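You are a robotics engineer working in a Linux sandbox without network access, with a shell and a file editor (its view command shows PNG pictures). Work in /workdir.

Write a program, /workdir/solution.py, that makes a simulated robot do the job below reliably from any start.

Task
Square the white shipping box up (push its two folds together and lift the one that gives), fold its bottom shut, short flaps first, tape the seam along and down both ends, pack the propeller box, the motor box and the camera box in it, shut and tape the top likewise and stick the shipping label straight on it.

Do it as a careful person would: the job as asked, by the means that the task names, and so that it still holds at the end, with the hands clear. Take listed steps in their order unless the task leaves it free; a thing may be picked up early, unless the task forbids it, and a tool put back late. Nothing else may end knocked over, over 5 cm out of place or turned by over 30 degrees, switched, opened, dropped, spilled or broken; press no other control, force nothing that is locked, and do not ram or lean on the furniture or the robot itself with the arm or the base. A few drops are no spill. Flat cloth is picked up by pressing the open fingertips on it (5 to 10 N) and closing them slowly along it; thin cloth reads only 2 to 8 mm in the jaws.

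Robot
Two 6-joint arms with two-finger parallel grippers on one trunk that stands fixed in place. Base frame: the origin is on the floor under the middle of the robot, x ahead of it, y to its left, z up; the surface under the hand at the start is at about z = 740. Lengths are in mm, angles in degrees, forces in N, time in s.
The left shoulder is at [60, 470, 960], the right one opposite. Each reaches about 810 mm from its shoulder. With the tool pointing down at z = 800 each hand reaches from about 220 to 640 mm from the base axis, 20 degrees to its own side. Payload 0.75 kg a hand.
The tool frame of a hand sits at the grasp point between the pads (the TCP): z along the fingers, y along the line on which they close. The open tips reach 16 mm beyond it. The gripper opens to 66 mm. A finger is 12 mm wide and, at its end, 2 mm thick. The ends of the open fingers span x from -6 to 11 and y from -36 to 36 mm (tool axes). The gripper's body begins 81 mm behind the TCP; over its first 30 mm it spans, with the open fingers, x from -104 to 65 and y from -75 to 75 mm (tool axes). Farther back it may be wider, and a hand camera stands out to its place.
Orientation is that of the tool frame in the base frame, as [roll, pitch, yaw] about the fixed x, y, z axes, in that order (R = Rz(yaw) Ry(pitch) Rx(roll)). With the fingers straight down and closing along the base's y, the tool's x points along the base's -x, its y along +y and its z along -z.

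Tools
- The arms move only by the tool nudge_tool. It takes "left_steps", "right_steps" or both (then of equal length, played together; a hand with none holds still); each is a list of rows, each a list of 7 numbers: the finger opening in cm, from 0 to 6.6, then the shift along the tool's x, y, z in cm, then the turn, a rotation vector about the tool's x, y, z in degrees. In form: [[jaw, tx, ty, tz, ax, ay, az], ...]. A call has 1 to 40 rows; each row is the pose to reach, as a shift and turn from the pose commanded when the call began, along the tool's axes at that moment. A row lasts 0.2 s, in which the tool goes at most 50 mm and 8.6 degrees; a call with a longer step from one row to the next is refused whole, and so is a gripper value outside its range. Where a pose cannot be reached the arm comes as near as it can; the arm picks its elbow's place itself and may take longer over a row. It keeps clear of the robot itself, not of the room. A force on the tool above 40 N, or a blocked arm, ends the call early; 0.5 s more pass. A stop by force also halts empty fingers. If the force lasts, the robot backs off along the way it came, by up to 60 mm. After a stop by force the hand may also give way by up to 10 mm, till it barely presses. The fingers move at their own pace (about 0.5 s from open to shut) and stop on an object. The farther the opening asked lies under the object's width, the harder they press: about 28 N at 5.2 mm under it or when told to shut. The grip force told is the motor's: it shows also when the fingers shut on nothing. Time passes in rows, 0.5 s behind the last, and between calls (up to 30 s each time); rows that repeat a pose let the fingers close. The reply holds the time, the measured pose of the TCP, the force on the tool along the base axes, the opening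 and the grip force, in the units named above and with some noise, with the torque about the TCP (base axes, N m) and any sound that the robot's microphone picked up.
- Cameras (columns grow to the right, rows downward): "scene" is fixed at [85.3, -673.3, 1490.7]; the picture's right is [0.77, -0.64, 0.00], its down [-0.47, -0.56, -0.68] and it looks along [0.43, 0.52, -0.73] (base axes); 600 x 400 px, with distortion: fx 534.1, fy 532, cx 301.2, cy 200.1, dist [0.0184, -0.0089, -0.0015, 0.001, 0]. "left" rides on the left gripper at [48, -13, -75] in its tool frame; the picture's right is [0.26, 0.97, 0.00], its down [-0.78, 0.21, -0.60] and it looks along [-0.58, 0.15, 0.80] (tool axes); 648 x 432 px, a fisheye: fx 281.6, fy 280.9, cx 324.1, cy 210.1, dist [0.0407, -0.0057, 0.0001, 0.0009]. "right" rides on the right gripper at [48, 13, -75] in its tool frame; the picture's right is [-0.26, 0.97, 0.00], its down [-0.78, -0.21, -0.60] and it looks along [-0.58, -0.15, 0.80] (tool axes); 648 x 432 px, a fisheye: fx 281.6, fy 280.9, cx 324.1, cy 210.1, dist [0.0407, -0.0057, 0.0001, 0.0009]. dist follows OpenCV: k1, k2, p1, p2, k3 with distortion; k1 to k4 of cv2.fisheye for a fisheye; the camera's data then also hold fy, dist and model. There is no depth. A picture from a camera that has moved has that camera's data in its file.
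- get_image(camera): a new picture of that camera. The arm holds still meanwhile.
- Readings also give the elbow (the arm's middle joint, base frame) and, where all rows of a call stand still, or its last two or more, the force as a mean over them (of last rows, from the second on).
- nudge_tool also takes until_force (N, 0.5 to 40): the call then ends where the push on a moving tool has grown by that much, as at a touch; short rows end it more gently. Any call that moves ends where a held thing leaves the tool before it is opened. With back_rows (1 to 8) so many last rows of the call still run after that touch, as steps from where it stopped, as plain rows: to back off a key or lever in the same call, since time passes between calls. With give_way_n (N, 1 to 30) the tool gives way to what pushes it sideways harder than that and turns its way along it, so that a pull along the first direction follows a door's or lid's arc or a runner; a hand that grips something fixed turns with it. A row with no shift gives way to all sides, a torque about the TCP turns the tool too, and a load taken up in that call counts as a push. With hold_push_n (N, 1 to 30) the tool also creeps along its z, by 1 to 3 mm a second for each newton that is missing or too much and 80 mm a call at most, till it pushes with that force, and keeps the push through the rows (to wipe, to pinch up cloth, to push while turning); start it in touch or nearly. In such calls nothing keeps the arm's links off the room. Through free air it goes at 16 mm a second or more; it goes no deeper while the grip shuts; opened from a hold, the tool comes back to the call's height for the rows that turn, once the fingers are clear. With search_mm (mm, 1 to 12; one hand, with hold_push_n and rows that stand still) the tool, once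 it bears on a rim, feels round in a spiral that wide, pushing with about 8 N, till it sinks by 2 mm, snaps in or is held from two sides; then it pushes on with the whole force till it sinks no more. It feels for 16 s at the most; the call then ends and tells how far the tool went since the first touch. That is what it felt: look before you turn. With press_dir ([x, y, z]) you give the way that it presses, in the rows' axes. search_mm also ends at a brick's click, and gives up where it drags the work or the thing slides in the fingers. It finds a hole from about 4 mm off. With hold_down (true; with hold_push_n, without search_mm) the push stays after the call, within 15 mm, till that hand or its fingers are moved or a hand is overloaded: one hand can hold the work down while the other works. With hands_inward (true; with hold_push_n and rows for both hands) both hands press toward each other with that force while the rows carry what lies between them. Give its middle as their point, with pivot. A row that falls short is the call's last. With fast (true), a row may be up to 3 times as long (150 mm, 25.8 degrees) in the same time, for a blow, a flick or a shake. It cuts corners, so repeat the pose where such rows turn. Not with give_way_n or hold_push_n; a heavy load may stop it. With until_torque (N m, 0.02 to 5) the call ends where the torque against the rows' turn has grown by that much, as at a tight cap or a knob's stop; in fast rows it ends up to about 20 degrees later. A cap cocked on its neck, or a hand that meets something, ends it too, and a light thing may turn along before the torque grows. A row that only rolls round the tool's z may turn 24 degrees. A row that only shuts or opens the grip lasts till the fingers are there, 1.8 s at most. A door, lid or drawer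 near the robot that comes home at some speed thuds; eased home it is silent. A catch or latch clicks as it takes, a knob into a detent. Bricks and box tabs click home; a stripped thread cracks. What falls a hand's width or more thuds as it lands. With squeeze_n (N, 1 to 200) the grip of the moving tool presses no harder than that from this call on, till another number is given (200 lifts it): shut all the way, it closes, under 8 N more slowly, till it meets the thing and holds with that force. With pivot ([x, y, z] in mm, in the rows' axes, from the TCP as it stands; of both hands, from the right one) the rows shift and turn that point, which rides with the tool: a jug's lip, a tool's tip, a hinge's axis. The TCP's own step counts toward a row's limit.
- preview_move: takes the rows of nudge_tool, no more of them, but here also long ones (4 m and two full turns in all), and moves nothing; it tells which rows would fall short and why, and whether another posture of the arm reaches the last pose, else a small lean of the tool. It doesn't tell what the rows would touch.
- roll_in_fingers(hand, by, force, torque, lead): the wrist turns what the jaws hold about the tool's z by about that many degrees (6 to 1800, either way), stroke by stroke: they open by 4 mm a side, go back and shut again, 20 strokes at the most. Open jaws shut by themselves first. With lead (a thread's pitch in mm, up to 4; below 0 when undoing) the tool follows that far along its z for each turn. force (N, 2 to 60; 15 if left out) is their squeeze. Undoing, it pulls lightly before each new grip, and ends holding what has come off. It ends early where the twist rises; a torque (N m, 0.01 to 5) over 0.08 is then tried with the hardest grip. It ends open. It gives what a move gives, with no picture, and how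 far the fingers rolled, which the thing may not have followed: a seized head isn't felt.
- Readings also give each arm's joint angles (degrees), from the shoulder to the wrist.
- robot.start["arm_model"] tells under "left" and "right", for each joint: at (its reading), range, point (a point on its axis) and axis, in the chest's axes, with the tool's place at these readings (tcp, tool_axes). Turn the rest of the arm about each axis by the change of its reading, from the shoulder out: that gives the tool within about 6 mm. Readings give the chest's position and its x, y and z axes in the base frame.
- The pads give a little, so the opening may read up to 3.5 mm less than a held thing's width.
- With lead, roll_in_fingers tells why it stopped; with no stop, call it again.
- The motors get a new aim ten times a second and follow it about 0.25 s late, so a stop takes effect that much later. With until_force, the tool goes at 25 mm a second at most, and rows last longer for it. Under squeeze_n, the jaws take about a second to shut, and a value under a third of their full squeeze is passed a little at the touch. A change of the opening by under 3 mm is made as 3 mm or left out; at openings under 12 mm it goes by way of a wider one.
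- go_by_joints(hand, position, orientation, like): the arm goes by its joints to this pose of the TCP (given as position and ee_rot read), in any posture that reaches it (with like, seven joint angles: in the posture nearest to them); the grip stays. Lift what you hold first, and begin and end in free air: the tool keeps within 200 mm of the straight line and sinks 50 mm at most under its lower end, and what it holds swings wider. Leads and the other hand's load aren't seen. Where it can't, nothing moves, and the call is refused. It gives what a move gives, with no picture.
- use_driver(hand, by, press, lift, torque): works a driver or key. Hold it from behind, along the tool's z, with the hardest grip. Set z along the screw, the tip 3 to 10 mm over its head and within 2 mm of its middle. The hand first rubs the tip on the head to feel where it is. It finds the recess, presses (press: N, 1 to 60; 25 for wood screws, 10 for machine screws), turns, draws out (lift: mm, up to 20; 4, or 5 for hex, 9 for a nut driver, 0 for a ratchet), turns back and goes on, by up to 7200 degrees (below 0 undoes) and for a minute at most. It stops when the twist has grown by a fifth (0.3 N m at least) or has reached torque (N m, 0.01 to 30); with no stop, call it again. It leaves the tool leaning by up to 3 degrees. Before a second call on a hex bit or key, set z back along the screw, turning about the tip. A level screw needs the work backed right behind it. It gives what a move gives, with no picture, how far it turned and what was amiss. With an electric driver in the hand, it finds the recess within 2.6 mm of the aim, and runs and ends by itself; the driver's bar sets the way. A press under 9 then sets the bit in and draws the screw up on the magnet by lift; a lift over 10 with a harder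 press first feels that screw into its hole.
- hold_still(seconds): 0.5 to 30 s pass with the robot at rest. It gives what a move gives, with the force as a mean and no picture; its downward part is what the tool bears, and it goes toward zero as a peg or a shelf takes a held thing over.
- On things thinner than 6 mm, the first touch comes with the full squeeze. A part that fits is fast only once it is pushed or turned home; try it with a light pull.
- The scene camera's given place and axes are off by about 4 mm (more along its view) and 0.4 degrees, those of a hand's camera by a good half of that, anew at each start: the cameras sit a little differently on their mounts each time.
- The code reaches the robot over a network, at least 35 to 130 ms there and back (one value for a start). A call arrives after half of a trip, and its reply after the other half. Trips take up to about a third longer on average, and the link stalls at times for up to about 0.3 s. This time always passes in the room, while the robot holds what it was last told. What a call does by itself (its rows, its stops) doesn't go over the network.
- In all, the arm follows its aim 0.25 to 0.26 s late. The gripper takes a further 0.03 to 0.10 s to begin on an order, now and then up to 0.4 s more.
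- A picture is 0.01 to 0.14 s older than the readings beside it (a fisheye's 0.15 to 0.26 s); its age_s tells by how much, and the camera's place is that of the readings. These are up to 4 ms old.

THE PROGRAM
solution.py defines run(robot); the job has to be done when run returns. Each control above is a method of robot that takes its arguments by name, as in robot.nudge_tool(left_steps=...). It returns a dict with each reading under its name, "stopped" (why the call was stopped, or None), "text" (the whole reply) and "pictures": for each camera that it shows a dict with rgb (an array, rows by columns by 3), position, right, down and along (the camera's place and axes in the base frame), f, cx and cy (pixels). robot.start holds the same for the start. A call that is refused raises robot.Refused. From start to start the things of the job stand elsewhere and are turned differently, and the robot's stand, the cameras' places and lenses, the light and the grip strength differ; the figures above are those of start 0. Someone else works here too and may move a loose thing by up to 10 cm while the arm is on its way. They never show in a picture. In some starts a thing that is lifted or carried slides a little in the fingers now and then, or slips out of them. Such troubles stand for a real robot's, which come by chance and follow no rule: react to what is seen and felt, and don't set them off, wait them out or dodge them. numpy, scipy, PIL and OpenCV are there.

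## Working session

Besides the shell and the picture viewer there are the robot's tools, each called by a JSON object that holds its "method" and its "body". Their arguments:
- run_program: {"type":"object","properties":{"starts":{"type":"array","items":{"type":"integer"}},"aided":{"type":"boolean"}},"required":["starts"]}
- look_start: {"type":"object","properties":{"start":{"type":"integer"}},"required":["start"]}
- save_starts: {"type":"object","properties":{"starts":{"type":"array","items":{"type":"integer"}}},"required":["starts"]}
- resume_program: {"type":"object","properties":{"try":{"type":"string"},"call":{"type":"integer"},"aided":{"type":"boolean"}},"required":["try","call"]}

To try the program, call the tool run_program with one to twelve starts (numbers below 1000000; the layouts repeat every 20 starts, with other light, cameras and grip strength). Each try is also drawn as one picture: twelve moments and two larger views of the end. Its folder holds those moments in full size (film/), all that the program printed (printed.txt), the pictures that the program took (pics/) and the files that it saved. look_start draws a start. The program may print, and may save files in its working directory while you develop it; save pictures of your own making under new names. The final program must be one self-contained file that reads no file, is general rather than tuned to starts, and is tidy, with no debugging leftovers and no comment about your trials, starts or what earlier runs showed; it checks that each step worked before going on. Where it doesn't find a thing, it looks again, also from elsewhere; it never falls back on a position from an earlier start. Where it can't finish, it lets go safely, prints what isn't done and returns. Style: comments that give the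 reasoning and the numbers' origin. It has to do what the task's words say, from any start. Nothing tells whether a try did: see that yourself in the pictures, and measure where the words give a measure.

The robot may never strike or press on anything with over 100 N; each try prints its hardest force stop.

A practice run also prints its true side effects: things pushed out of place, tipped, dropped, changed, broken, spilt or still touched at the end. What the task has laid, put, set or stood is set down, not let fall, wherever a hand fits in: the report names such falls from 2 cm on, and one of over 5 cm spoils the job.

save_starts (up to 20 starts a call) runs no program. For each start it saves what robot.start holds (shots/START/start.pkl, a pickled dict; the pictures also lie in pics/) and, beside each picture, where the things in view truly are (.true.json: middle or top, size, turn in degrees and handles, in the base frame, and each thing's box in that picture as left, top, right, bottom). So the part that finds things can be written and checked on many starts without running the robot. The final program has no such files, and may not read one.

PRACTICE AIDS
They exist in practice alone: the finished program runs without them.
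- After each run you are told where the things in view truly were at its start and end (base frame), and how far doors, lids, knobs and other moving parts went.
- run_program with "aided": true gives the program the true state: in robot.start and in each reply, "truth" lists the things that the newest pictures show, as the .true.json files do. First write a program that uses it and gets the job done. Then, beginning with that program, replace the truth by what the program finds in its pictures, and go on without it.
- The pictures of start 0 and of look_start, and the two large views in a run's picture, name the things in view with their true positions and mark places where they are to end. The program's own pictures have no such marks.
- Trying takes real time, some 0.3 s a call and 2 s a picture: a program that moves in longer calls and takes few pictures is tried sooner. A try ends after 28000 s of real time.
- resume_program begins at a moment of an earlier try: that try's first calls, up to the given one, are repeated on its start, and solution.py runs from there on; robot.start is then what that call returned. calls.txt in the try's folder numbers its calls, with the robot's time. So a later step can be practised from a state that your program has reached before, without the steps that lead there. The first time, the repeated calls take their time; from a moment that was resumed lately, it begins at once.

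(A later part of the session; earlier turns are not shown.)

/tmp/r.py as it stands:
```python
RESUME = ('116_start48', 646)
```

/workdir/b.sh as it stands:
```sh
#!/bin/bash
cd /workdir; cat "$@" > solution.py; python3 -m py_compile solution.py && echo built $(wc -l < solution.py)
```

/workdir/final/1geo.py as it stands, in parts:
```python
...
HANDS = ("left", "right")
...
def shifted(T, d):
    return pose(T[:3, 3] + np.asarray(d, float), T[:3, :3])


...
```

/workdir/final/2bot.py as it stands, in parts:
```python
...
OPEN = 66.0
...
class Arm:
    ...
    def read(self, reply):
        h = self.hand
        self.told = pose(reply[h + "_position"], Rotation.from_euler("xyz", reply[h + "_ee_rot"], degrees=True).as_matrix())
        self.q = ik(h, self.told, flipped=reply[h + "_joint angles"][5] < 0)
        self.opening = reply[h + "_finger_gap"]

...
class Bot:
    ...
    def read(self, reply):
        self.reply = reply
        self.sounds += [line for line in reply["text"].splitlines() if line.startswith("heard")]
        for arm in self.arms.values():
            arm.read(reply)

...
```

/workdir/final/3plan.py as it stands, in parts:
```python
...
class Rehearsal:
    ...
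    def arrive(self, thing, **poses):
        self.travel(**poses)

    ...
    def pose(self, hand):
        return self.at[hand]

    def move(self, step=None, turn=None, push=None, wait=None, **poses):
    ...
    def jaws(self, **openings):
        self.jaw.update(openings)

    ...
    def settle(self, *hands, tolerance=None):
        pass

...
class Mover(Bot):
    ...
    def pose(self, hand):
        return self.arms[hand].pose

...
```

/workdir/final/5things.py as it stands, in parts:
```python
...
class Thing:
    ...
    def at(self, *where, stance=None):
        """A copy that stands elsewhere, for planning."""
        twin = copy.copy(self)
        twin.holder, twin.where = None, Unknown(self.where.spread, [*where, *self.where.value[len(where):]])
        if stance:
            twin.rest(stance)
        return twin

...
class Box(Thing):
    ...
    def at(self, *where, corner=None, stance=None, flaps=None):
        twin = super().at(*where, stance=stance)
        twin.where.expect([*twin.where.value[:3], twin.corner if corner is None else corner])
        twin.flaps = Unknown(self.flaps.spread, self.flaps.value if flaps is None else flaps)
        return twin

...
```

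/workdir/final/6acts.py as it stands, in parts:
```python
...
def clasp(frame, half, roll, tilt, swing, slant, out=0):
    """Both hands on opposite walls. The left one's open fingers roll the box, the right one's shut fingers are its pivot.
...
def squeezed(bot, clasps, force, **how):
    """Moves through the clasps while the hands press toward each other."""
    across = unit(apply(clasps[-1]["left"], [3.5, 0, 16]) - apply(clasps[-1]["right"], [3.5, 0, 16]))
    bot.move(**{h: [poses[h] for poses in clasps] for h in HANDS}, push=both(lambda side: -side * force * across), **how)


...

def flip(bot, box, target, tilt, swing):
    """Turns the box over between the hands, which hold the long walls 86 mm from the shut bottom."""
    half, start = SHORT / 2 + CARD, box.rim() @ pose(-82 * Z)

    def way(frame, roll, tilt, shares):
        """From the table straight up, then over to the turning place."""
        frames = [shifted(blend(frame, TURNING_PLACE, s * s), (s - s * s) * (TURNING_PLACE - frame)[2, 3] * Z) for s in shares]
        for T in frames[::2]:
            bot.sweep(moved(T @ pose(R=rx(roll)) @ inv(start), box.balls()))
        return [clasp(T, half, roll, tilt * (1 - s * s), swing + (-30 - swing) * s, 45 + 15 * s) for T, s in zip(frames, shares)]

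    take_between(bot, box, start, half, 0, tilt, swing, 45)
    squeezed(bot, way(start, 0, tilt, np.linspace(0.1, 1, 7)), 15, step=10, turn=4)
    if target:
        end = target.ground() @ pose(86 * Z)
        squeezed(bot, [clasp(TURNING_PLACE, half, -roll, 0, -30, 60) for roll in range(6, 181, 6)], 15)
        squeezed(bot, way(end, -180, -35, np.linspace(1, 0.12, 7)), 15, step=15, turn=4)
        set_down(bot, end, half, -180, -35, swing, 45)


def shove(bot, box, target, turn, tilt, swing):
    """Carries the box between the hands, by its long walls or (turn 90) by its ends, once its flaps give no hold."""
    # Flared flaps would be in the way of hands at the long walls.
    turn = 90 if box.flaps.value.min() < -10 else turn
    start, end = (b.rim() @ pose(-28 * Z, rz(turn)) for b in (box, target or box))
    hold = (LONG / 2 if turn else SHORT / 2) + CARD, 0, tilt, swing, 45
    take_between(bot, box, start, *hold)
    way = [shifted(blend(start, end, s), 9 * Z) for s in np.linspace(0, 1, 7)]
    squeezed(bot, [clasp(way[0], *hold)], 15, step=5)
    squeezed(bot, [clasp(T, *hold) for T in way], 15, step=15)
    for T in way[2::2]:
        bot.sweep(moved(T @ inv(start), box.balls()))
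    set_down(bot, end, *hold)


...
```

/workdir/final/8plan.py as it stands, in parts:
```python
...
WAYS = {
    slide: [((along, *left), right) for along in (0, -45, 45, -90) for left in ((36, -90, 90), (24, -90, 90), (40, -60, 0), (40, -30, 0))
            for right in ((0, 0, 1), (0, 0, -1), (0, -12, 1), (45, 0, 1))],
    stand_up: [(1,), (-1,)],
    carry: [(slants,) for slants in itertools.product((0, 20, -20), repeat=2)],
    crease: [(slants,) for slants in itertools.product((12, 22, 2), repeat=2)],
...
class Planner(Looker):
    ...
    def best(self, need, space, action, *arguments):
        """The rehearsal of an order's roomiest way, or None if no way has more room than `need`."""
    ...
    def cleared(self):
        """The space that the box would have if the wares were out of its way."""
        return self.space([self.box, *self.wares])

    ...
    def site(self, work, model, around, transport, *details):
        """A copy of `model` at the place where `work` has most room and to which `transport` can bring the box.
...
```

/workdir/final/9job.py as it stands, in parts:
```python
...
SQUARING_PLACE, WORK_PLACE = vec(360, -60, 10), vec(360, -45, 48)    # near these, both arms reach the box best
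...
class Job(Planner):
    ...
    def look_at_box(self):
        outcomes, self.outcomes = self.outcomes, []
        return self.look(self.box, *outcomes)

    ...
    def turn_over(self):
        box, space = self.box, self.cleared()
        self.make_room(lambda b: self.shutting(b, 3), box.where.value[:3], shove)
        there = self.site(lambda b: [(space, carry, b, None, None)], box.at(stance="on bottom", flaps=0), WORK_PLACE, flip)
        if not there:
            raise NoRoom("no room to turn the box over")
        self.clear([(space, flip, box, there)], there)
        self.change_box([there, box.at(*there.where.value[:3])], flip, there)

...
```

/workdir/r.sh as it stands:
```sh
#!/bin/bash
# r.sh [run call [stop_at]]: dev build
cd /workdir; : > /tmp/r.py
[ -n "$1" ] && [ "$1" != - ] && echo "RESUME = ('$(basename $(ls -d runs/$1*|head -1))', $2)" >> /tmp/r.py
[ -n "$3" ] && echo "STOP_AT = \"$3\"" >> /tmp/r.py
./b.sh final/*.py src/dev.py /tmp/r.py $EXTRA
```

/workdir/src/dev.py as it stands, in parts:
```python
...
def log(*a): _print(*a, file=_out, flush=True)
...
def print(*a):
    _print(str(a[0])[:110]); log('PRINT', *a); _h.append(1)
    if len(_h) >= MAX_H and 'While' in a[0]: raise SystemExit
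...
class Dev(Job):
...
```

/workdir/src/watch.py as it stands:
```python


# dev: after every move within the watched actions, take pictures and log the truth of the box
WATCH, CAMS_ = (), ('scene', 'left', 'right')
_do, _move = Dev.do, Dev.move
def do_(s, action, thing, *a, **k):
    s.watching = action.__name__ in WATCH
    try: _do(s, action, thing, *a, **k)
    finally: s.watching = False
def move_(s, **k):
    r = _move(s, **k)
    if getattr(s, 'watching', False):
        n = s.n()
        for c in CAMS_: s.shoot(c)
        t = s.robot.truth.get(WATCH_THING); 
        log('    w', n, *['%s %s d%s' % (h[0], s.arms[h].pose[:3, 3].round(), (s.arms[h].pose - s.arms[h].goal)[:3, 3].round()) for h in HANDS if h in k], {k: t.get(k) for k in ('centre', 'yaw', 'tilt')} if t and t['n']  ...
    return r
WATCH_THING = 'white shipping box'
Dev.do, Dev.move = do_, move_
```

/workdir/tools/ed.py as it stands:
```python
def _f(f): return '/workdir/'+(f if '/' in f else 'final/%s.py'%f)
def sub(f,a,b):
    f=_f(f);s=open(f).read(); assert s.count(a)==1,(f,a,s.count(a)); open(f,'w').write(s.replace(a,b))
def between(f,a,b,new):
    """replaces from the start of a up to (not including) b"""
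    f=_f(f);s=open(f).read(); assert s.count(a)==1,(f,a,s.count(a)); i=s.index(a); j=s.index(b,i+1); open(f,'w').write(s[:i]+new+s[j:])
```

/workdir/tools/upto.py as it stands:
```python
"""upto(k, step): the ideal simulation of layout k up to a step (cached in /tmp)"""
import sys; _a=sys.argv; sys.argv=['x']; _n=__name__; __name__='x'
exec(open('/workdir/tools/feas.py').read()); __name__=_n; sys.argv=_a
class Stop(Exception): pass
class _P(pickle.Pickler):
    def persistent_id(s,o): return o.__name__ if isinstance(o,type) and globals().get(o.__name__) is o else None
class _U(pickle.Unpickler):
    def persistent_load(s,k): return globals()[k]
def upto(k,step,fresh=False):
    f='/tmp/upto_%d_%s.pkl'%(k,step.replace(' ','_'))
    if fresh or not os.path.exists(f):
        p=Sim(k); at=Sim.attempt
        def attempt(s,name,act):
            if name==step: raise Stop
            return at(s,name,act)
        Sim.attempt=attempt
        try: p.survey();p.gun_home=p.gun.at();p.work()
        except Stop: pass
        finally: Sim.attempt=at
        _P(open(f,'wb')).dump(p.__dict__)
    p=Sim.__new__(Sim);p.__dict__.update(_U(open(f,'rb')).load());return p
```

```bash
cd /workdir; cat runs/120_start48/out.txt | cut -c1-220; ls runs/120_start48/pics | tail -12; sed -n 1,20p tools/mont.py
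```

```text
STEP 646 tape the top t=0 cpu=1
  646 shove shippi room 14 (90, 40, -45) [481.1 -57.8  51.8  90.9]
    w 657 l [386.  52. 822.] d[0. 1. 0.] r [ 567. -133.  829.] d[ 2. -1.  3.] {'centre': [431.0, -97.0, 792.0], 'yaw': 136.0, 'tilt': 90}
    w 659 l [386.  52. 821.] d[-0.  0. -1.] r [ 566. -133.  828.] d[ 1. -0.  2.] {'centre': [431.0, -94.0, 792.0], 'yaw': 135.0, 'tilt': 90}
    w 661 l [385.  52. 829.] d[-1.  0. -3.] r [ 565. -132.  835.] d[-0.  0. -0.] {'centre': [431.0, -95.0, 796.0], 'yaw': 135.0, 'tilt': 90}
    w 663 l [377.  26. 828.] d[-1.  2. -3.] r [ 573. -140.  835.] d[-1.  1. -1.] {'centre': [436.0, -116.0, 796.0], 'yaw': 141.0, 'tilt': 90}
    w 665 l [377.  24. 818.] d[-1.  0. -1.] r [ 575. -140.  828.] d[1. 2. 5.] {'centre': [437.0, -116.0, 792.0], 'yaw': 141.0, 'tilt': 90}
    w 667 l [377.  22. 819.] d[-0. -1. -0.] r [ 576. -141.  827.] d[2. 1. 4.] {'centre': [438.0, -116.0, 793.0], 'yaw': 141.0, 'tilt': 90}
    w 669 l [359.  39. 823.] d[ 1. -0.  1.] r [ 591. -155.  828.] d[-3.  2.  1.] {'centre': [453.0, -134.0, 792.0], 'yaw': 142.0, 'tilt': 90}
   676 look on bottom [499.  -80.5  44.2  90.9] fl [86. 86. 47. 40.] met 0.77 | off [-1.3  0.3  0.2] yaw 134.0 tilt 90 BT=46 BW=91 FT=41 LB=90 LT=87 LW=89 RB=90 RT=87 RW=89
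END 676 t=1224 cpu=18
723_scene.json
723_scene.png
725_scene.json
725_scene.png
727_scene.json
727_scene.png
731_scene.json
731_scene.png
732_left.json
732_left.png
733_right.json
733_right.png
import sys
from PIL import Image, ImageDraw
# usage: mont.py out cols scale file[:x0,y0,x1,y1][@r] ...
out,cols,sc=sys.argv[1],int(sys.argv[2]),float(sys.argv[3])
ims=[]
for a in sys.argv[4:]:
    rot=a.endswith('@r');a=a[:-2] if rot else a
    f,_,c=a.partition(':');im=Image.open(f).convert('RGB')
    if c: im=im.crop(tuple(map(int,c.split(','))))
    if rot: im=im.rotate(180)
    im=im.resize((int(im.width*sc),int(im.height*sc)),Image.LANCZOS)
    ImageDraw.Draw(im).text((3,3),f.split('/')[-1],fill=(255,255,0));ims.append(im)
w=max(i.width for i in ims);h=max(i.height for i in ims)
W=Image.new('RGB',(w*cols,h*((len(ims)+cols-1)//cols)))
for k,i in enumerate(ims): W.paste(i,((k%cols)*w,(k//cols)*h))
W.save(out)
```

```bash
cd /workdir; rm -f v/m.png; P=runs/120_start48/pics; ls $P | grep scene.png | tr '\n' ' '; python3 tools/mont.py v/m.png 3 2.2 $(ls $P/*_scene.png | tail -6 | sed 's/$/:200,100,460,300/')
```

```text
709_scene.png 715_scene.png 717_scene.png 719_scene.png 721_scene.png 723_scene.png 725_scene.png 727_scene.png 731_scene.png 
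```

View /workdir/v/m.png

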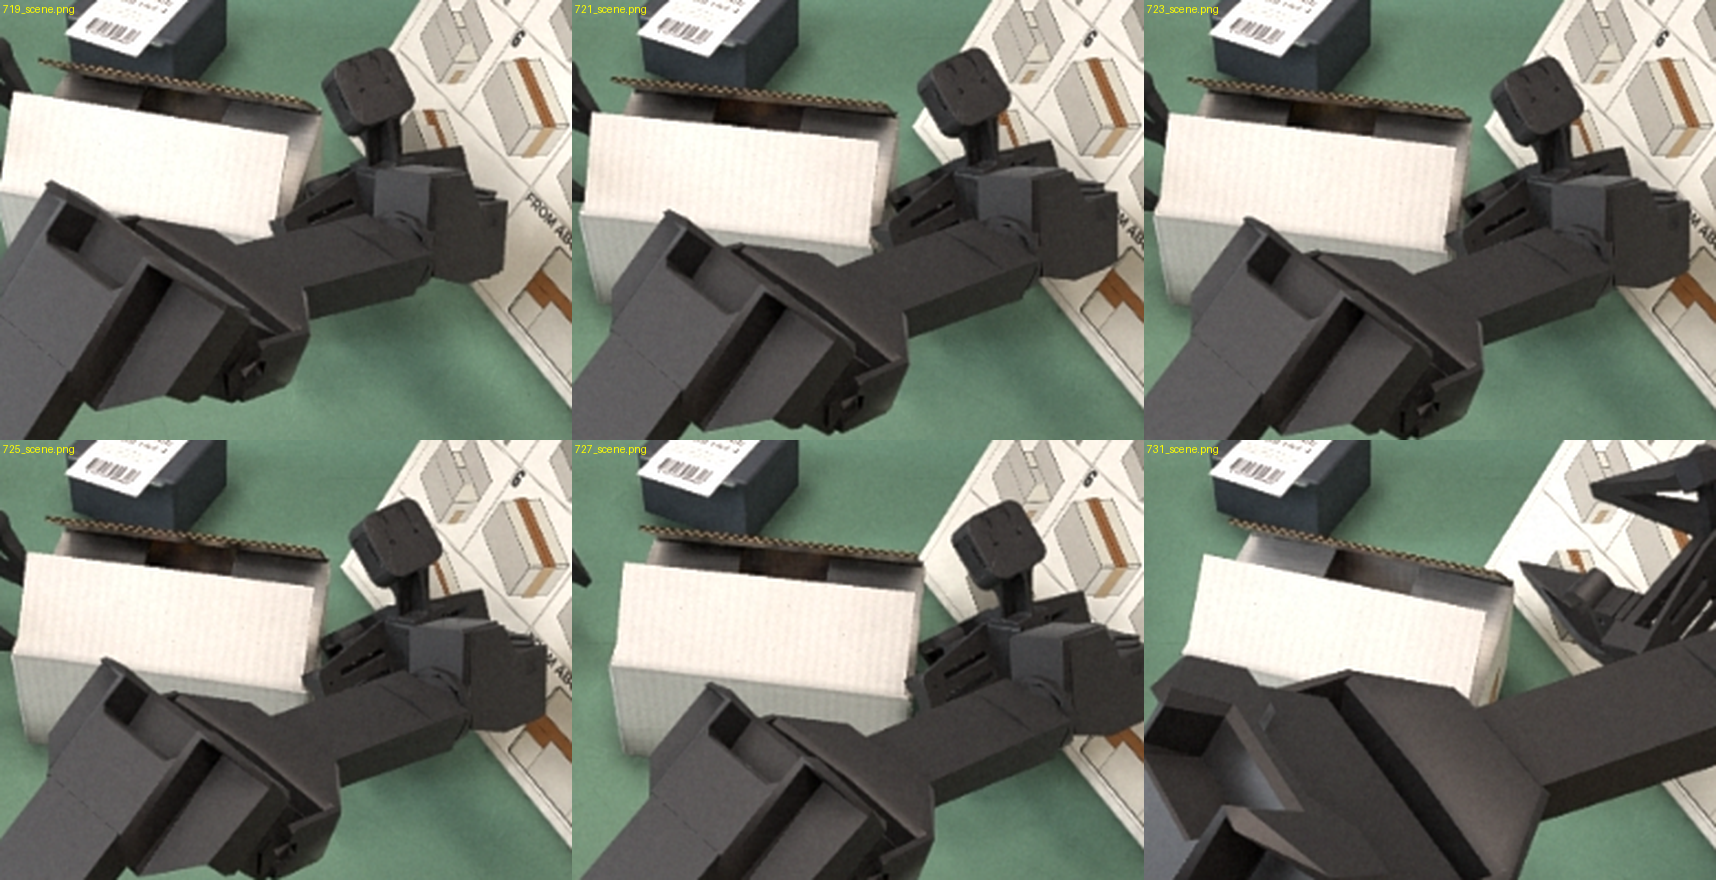

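```bash
cd /workdir; cat > /tmp/y.py <<'E'
WATCH, CAMS_ = ('shove',), ('right',)
_chg = Dev.change_box
def _once(s, *a):
    _chg(s, *a); raise SystemExit
Dev.change_box = _once
E
EXTRA="src/watch.py /tmp/y.py" ./r.sh 116 646
```

```text
built 2579
```

{"method": "resume_program", "body": {"try": "116_start48", "call": 646, "aided": true}}

```text
start 48: the program ran to its end; ended at 1225 s after 29 calls; force stops 0; side effects: none; picture: runs/121_start48/film.png
truly, at the start (base frame, mm): propeller box middle [348.0, 80.0, 755.0], turned 86.0 degrees; white shipping box inside top [457.0, -102.0, 818.0], turned -122.0 degrees; motor box middle [266.0, -60.0, 760.0], turned -88.0 degrees; camera box middle [428.0, 229.0, 757.0], turned 127.0 degrees; shipping label middle [558.0, 184.0, 815.0], turned -55.0 degrees; white shipping box back bottom flap middle [340.0, -205.0, 751.0], turned to 0.0 degrees (shut 90.0, open 0.0); white shipping box left bottom flap middle [442.0, -51.0, 748.0], turned to 0.0 degrees (shut 90.0, open 0.0); white shipping box front bottom flap middle [420.0, -79.0, 742.0], turned to 0.0 degrees (shut 90.0, open 0.0); white shipping box right bottom flap middle [324.0, -237.0, 744.0], turned to -0.0 degrees (shut 90.0, open 0.0); white shipping box back wall middle [415.0, -253.0, 751.0], turned to 178.0 degrees (shut 90.0, open 0.0); label feeder middle [580.0, 199.0, 777.0], turned -55.0 degrees; white shipping box right wall middle [396.0, -283.0, 744.0], turned to 2.0 degrees (shut 90.0, open 0.0); white shipping box left wall middle [514.0, -97.0, 748.0], turned to 2.0 degrees (shut 90.0, open 0.0); white shipping box back top flap middle [490.0, -300.0, 751.0], turned to 0.0 degrees (shut 90.0, open 0.0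); white shipping box front top flap middle [570.0, -174.0, 742.0], turned to 0.0 degrees (shut 90.0, open 0.0); white shipping box right top flap middle [468.0, -328.0, 744.0], turned to -0.0 degrees (shut 90.0, open 0.0)
truly, at the end (base frame, mm): white shipping box middle [437.0, -115.0, 792.0], turned 140.0 degrees; propeller box middle [523.0, -81.0, 762.0], turned -132.0 degrees; motor box middle [496.0, -12.0, 766.0], turned -127.0 degrees; shipping label middle [558.0, 184.0, 815.0], turned -55.0 degrees; white shipping box right top flap middle [429.0, -8.0, 841.0], turned to 87.4 degrees (shut 90.0, open 0.0); white shipping box front top flap middle [453.0, -96.0, 872.0], turned to 40.7 degrees (shut 90.0, open 0.0); white shipping box left top flap middle [542.0, -102.0, 841.0], turned to 86.9 degrees (shut 90.0, open 0.0); white shipping box back top flap middle [516.0, -17.0, 869.0], turned to 46.8 degrees (shut 90.0, open 0.0); white shipping box right wall middle [399.0, 17.0, 792.0], turned to 89.2 degrees (shut 90.0, open 0.0); white shipping box left wall middle [572.0, -126.0, 792.0], turned to 89.2 degrees (shut 90.0, open 0.0); leaflet middle [772.0, -201.0, 873.0], turned -94.0 degrees; white shipping box back wall middle [534.0, 5.0, 792.0], turned to 90.8 degrees (shut 90.0, open 0.0); white shipping box left bottom flap middle [542.0, -102.0, 745.0], turned to 89.7 degrees (shut 90.0, open 0.0); label feeder middle [580.0, 199.0, 777.0], turned -55.0 degrees; blue tape gun middle [415.0, -615.0, 769.0], turned 11.0 degrees
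truly, parts that move: white shipping box back bottom flap turns from 90 (shut) to 0 (open) degrees: 0 at the start, 0 to 0 on the way, 0 at the end; white shipping box left bottom flap turns from 90 (shut) to 0 (open) degrees: 0 at the start, 0 to 89.7 on the way, 89.7 at the end; white shipping box front bottom flap turns from 90 (shut) to 0 (open) degrees: 0 at the start, 0 to 90 on the way, 90 at the end; white shipping box right bottom flap turns from 90 (shut) to 0 (open) degrees: -0 at the start, -0 to -0 on the way, -0 at the end; white shipping box back wall turns from 90 (shut) to 0 (open) degrees: 178 at the start, 90.8 to 178 on the way, 90.8 at the end; white shipping box right wall turns from 90 (shut) to 0 (open) degrees: 2 at the start, 2 to 89.2 on the way, 89.2 at the end; white shipping box left wall turns from 90 (shut) to 0 (open) degrees: 2 at the start, 2 to 89.2 on the way, 89.2 at the end; white shipping box back top flap turns from 90 (shut) to 0 (open) degrees: 0 at the start, 0 to 47 on the way, 46.8 at the end
```

```bash
cd /workdir; rm -f v/m.png; P=$(ls -d runs/121*)/pics; ls $P | grep right.png | tr '\n' ' '; F=($(ls $P/*_right.png)); n=${#F[@]}; python3 tools/mont.py v/m.png 2 1.2 ${F[$((n-9))]} ${F[$((n-8))]} ${F[$((n-3))]} ${F[$((n-2))]}
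```

```text
703_right.png 708_right.png 714_right.png 716_right.png 718_right.png 720_right.png 722_right.png 724_right.png 726_right.png 732_right.png 
```

View /workdir/v/m.png

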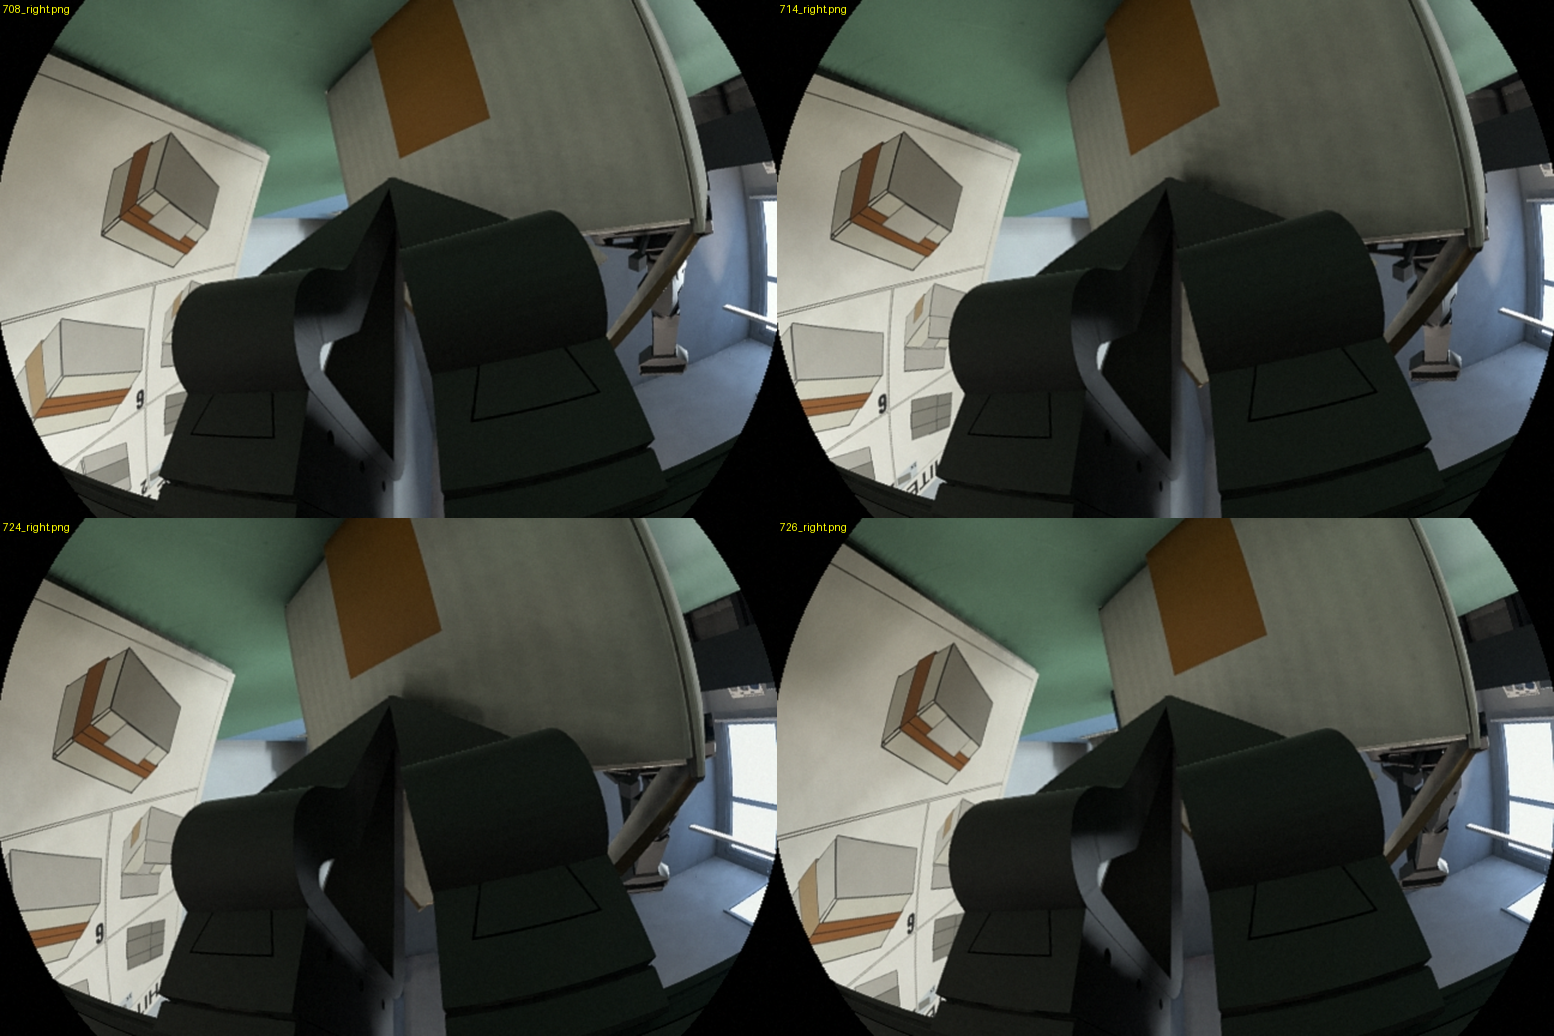

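```bash
cd /workdir; grep " w " runs/121_start48/out.txt | cut -c1-120; cat > src/scan_shove.py <<'E'
# dev: repeats the shove with different ways of letting go
_tb, _sd = take_between, set_down
def take_between(bot, box, *hold):
    bot.jaws(left=OPEN, right=MODE[0])
    bot.arrive(box, **clasp(*hold, 25))
    bot.settle(*HANDS)
    bot.move(**clasp(*hold), step=5)
    squeezed(bot, [clasp(*hold)] * 3, 15)
def set_down(bot, frame, *hold):
    lowered = clasp(shifted(frame, -3 * Z), *hold)
    squeezed(bot, [lowered], 15, step=4)
    squeezed(bot, [lowered] * 3, 0)
    bot.jaws(right=MODE[1])
    bot.move(**clasp(frame, *hold, 25), step=6)
MODE = (0, 0)
def _tape_seam(s):
    global MODE
    for MODE in MODES:
        for k in range(3):
            there = s.box.at(478 + 3 * k, -56, 51)
            s.handling, s.outcomes = s.box, [there]
            shove(s, s.box, there, 90, 40, -45); s.look_at_box()
            log('   MODE', MODE, 'off', s.box.where.value[:3] - there.where.value[:3])
    raise SystemExit
Dev.tape_seam = _tape_seam
E
echo "MODES=[(0,0),(0,12),(4,4)]" > /tmp/y.py; EXTRA="src/scan_shove.py /tmp/y.py" ./r.sh 116 646
```

```text
    w 656 l [386.  53. 821.] d[-0.  1. -1.] r [ 567. -133.  829.] d[ 2. -0.  3.] {'centre': [430.0, -96.0, 792.0], 'yaw'
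    w 658 l [385.  52. 822.] d[-1.  0. -0.] r [ 565. -132.  827.] d[0. 1. 1.] {'centre': [430.0, -95.0, 792.0], 'yaw': 1
    w 660 l [384.  53. 828.] d[-2.  2. -3.] r [ 564. -131.  835.] d[-1.  2. -1.] {'centre': [430.0, -94.0, 796.0], 'yaw'
    w 662 l [376.  26. 827.] d[-1.  3. -5.] r [ 573. -139.  836.] d[-1.  2.  1.] {'centre': [436.0, -115.0, 797.0], 'yaw
    w 664 l [377.  25. 817.] d[-1.  1. -3.] r [ 575. -138.  827.] d[0. 3. 4.] {'centre': [437.0, -115.0, 792.0], 'yaw': 
    w 666 l [377.  23. 819.] d[-1. -0. -0.] r [ 576. -140.  827.] d[2. 2. 3.] {'centre': [438.0, -115.0, 792.0], 'yaw': 
    w 668 l [358.  39. 821.] d[ 0.  0. -1.] r [ 593. -156.  828.] d[-1.  1.  1.] {'centre': [437.0, -115.0, 792.0], 'yaw
built 2581
```

{"method": "resume_program", "body": {"try": "116_start48", "call": 646, "aided": true}}

```text
start 48: the program ran to its end; ended at 1549 s after 212 calls; force stops 0; side effects: none; picture: runs/122_start48/film.png
truly, at the start (base frame, mm): propeller box middle [348.0, 80.0, 755.0], turned 86.0 degrees; white shipping box inside top [457.0, -102.0, 818.0], turned -122.0 degrees; motor box middle [266.0, -60.0, 760.0], turned -88.0 degrees; camera box middle [428.0, 229.0, 757.0], turned 127.0 degrees; shipping label middle [558.0, 184.0, 815.0], turned -55.0 degrees; white shipping box back bottom flap middle [340.0, -205.0, 751.0], turned to 0.0 degrees (shut 90.0, open 0.0); white shipping box left bottom flap middle [442.0, -51.0, 748.0], turned to 0.0 degrees (shut 90.0, open 0.0); white shipping box front bottom flap middle [420.0, -79.0, 742.0], turned to 0.0 degrees (shut 90.0, open 0.0); white shipping box right bottom flap middle [324.0, -237.0, 744.0], turned to -0.0 degrees (shut 90.0, open 0.0);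 white shipping box back wall middle [415.0, -253.0, 751.0], turned to 178.0 degrees (shut 90.0, open 0.0); label feeder middle [580.0, 199.0, 777.0], turned -55.0 degrees; white shipping box right wall middle [396.0, -283.0, 744.0], turned to 2.0 degrees (shut 90.0, open 0.0); white shipping box left wall middle [514.0, -97.0, 748.0], turned to 2.0 degrees (shut 90.0, open 0.0); white shipping box back top flap middle [490.0, -300.0, 751.0], turned to 0.0 degrees (shut 90.0, open 0.0); white shipping box front top flap middle [570.0, -174.0, 742.0], turned to 0.0 degrees (shut 90.0, open 0.0); white shipping box right top flap middle [468.0, -328.0, 744.0], turned to -0.0 degrees (shut 90.0, open 0.0)
truly, at the end (base frame, mm): white shipping box middle [452.0, -129.0, 793.0], turned 135.0 degrees; propeller box middle [545.0, -107.0, 762.0], turned -135.0 degrees; motor box middle [523.0, -31.0, 766.0], turned -132.0 degrees; shipping label middle [558.0, 184.0, 815.0], turned -55.0 degrees; white shipping box front top flap middle [470.0, -111.0, 873.0], turned to 40.2 degrees (shut 90.0, open 0.0); white shipping box left top flap middle [558.0, -126.0, 841.0], turned to 86.9 degrees (shut 90.0, open 0.0); white shipping box right top flap middle [454.0, -21.0, 841.0], turned to 87.3 degrees (shut 90.0, open 0.0); white shipping box left wall middle [585.0, -153.0, 793.0], turned to 89.1 degrees (shut 90.0, open 0.0); white shipping box right wall middle [427.0, 5.0, 793.0], turned to 89.1 degrees (shut 90.0, open 0.0); white shipping box back top flap middle [540.0, -38.0, 870.0], turned to 46.2 degrees (shut 90.0, open 0.0); leaflet middle [772.0, -201.0, 873.0], turned -94.0 degrees; label feeder middle [580.0, 199.0, 777.0], turned -55.0 degrees; white shipping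 box right bottom flap middle [454.0, -22.0, 746.0], turned to 89.7 degrees (shut 90.0, open 0.0); white shipping box back wall middle [559.0, -19.0, 792.0], turned to 90.9 degrees (shut 90.0, open 0.0); blue tape gun middle [415.0, -615.0, 769.0], turned 11.0 degrees
truly, parts that move: white shipping box back bottom flap turns from 90 (shut) to 0 (open) degrees: 0 at the start, 0 to 0 on the way, 0 at the end; white shipping box left bottom flap turns from 90 (shut) to 0 (open) degrees: 0 at the start, 0 to 89.7 on the way, 89.7 at the end; white shipping box front bottom flap turns from 90 (shut) to 0 (open) degrees: 0 at the start, 0 to 0 on the way, 0 at the end; white shipping box right bottom flap turns from 90 (shut) to 0 (open) degrees: -0 at the start, -0 to 89.7 on the way, 89.7 at the end; white shipping box back wall turns from 90 (shut) to 0 (open) degrees: 178 at the start, 90.8 to 178 on the way, 90.9 at the end; white shipping box right wall turns from 90 (shut) to 0 (open) degrees: 2 at the start, 2 to 89.2 on the way, 89.1 at the end; white shipping box left wall turns from 90 (shut) to 0 (open) degrees: 2 at the start, 2 to 89.2 on the way, 89.1 at the end; white shipping box back top flap turns from 90 (shut) to 0 (open) degrees: 0 at the start, 0 to 47 on the way, 46.2 at the end
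```

```bash
cd /workdir; grep -v " look " runs/122*/out.txt | cut -c1-160
```

```text
STEP 646 tape the top t=0 cpu=0
   MODE (0, 0) off [ 19.2 -26.1  -8.6]
   MODE (0, 0) off [ 17.2 -23.4  -7. ]
   MODE (0, 0) off [ 18.7 -24.5  -9.1]
   MODE (0, 12) off [ 0.6 -1.5 -1.3]
   MODE (0, 12) off [ 1.3 -2.6 -1.2]
   MODE (0, 12) off [ 6.3 -7.2 -1.4]
   MODE (4, 4) off [12.1 -5.6 -1.2]
   MODE (4, 4) off [ 3.9  3.8 -1.3]
   MODE (4, 4) off [ 19.9 -17.6  -5.9]
END 858 t=1549 cpu=10
```

```bash
cd /workdir; cp -r final final_bak15; python3 - <<'E'
exec(open('/workdir/tools/ed.py').read())
sub('6acts','''    squeezed(bot, [lowered], 15, step=4)
    squeezed(bot, [lowered] * 3, 0)
''','''    squeezed(bot, [lowered], 15, step=4)
    # Shut fingers can cling to the wall and draw the box after them.
    bot.jaws(right=12)
    squeezed(bot, [lowered] * 4, 0)
''')
E
cat > /tmp/t1.py <<'E'
import sys
exec(open('/workdir/tools/upto.py').read())
src=open('/workdir/final/6acts.py').read()
a=src.index('def flip('); b=src.index('def shove(')
for k in map(int,sys.argv[1:]):
    p=upto(k,'turn the box over'); box=p.box; space=p.cleared(); out=[]
    for h0,h1 in ((82,86),(74,78),(66,70)):
        g=dict(globals()); exec(src[a:b].replace('-82','-%d'%h0).replace('pose(86','pose(%d'%h1),globals()); WAYS[flip]=list(itertools.product((50, 40), (-30, -45, -15)))
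        r0=p.best(-99,space,flip,box,None)
        there=p.site(lambda b: [(space, carry, b, None, None)], box.at(stance="on bottom", flaps=0), WORK_PLACE, flip)
        r=there and p.best(-99,space,flip,box,there)
        out.append('%d: %.0f %s'%(h0,r0.room,'%.0f %s'%(r.room,there.where.value[:3].round()) if there else None))
    print(k,' | '.join(out),flush=True)
E
export OMP_NUM_THREADS=1; (python3 /tmp/t1.py 30 24 39 20 | grep "^[0-9]* 82" &  python3 /tmp/t1.py 28 31 33 23 | grep "^[0-9]* 82"; wait)
```

```text
Traceback (most recent call last):
  File "/tmp/t1.py", line 6, in <module>
    p=upto(k,'turn the box over'); box=p.box; space=p.cleared(); out=[]
  File "<string>", line 17, in upto
  File "/workdir/final/9job.py", line 277, in work
    self.attempt(name, act)
    ~~~~~~~~~~~~^^^^^^^^^^^
  File "<string>", line 15, in attempt
  File "<string>", line 50, in attempt
  File "/workdir/final/9job.py", line 258, in attempt
    return action()
  File "/workdir/final/9job.py", line 214, in <lambda>
    return [("lay the tape gun ready", self.gun_is_ready(), lambda: self.move_gun(self.gun_spot())),
                                                                    ~~~~~~~~~~~~~^^^^^^^^^^^^^^^^^
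  File "/workdir/final/9job.py", line 80, in move_gun
    self.take(gun, "right", PLAIN_GUN_GRASP)
    ~~~~~~~~~^^^^^^^^^^^^^^^^^^^^^^^^^^^^^^^
  File "/workdir/final/8plan.py", line 62, in take
    self.do(pick, thing, *how)
    ~~~~~~~^^^^^^^^^^^^^^^^^^^
  File "<string>", line 45, in do
  File "/workdir/final/8plan.py", line 58, in do
    action(self, thing, *arguments, *best.way)
    ~~~~~~^^^^^^^^^^^^^^^^^^^^^^^^^^^^^^^^^^^^
  File "/workdir/final/6acts.py", line 28, in pick
    bot.check(thing, hand)
    ~~~~~~~~~^^^^^^^^^^^^^
  File "/workdir/final/7look.py", line 155, in check
    fit(shots, [guess], self.others(thing))
    ~~~^^^^^^^^^^^^^^^^^^^^^^^^^^^^^^^^^^^^
  File "/workdir/final/4see.py", line 219, in fit
    free = [u for thing in things for u in thing.unknowns] + [shot.play for shot in shots] + list(also)
                                                              ^^^^^^^^^
AttributeError: 'NoneType' object has no attribute 'play'
Traceback (most recent call last):
  File "/tmp/t1.py", line 6, in <module>
    p=upto(k,'turn the box over'); box=p.box; space=p.cleared(); out=[]
  File "<string>", line 17, in upto
  File "/workdir/final/9job.py", line 277, in work
    self.attempt(name, act)
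    ~~~~~~~~~~~~^^^^^^^^^^^
  File "<string>", line 15, in attempt
  File "<string>", line 50, in attempt
  File "/workdir/final/9job.py", line 258, in attempt
    return action()
  File "/workdir/final/9job.py", line 214, in <lambda>
    return [("lay the tape gun ready", self.gun_is_ready(), lambda: self.move_gun(self.gun_spot())),
                                                                    ~~~~~~~~~~~~~^^^^^^^^^^^^^^^^^
  File "/workdir/final/9job.py", line 80, in move_gun
    self.take(gun, "right", PLAIN_GUN_GRASP)
    ~~~~~~~~~^^^^^^^^^^^^^^^^^^^^^^^^^^^^^^^
  File "/workdir/final/8plan.py", line 62, in take
    self.do(pick, thing, *how)
    ~~~~~~~^^^^^^^^^^^^^^^^^^^
  File "<string>", line 45, in do
  File "/workdir/final/8plan.py", line 58, in do
    action(self, thing, *arguments, *best.way)
    ~~~~~~^^^^^^^^^^^^^^^^^^^^^^^^^^^^^^^^^^^^
  File "/workdir/final/6acts.py", line 28, in pick
    bot.check(thing, hand)
    ~~~~~~~~~^^^^^^^^^^^^^
  File "/workdir/final/7look.py", line 155, in check
    fit(shots, [guess], self.others(thing))
    ~~~^^^^^^^^^^^^^^^^^^^^^^^^^^^^^^^^^^^^
  File "/workdir/final/4see.py", line 219, in fit
    free = [u for thing in things for u in thing.unknowns] + [shot.play for shot in shots] + list(also)
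                                                              ^^^^^^^^^
AttributeError: 'NoneType' object has no attribute 'play'
```

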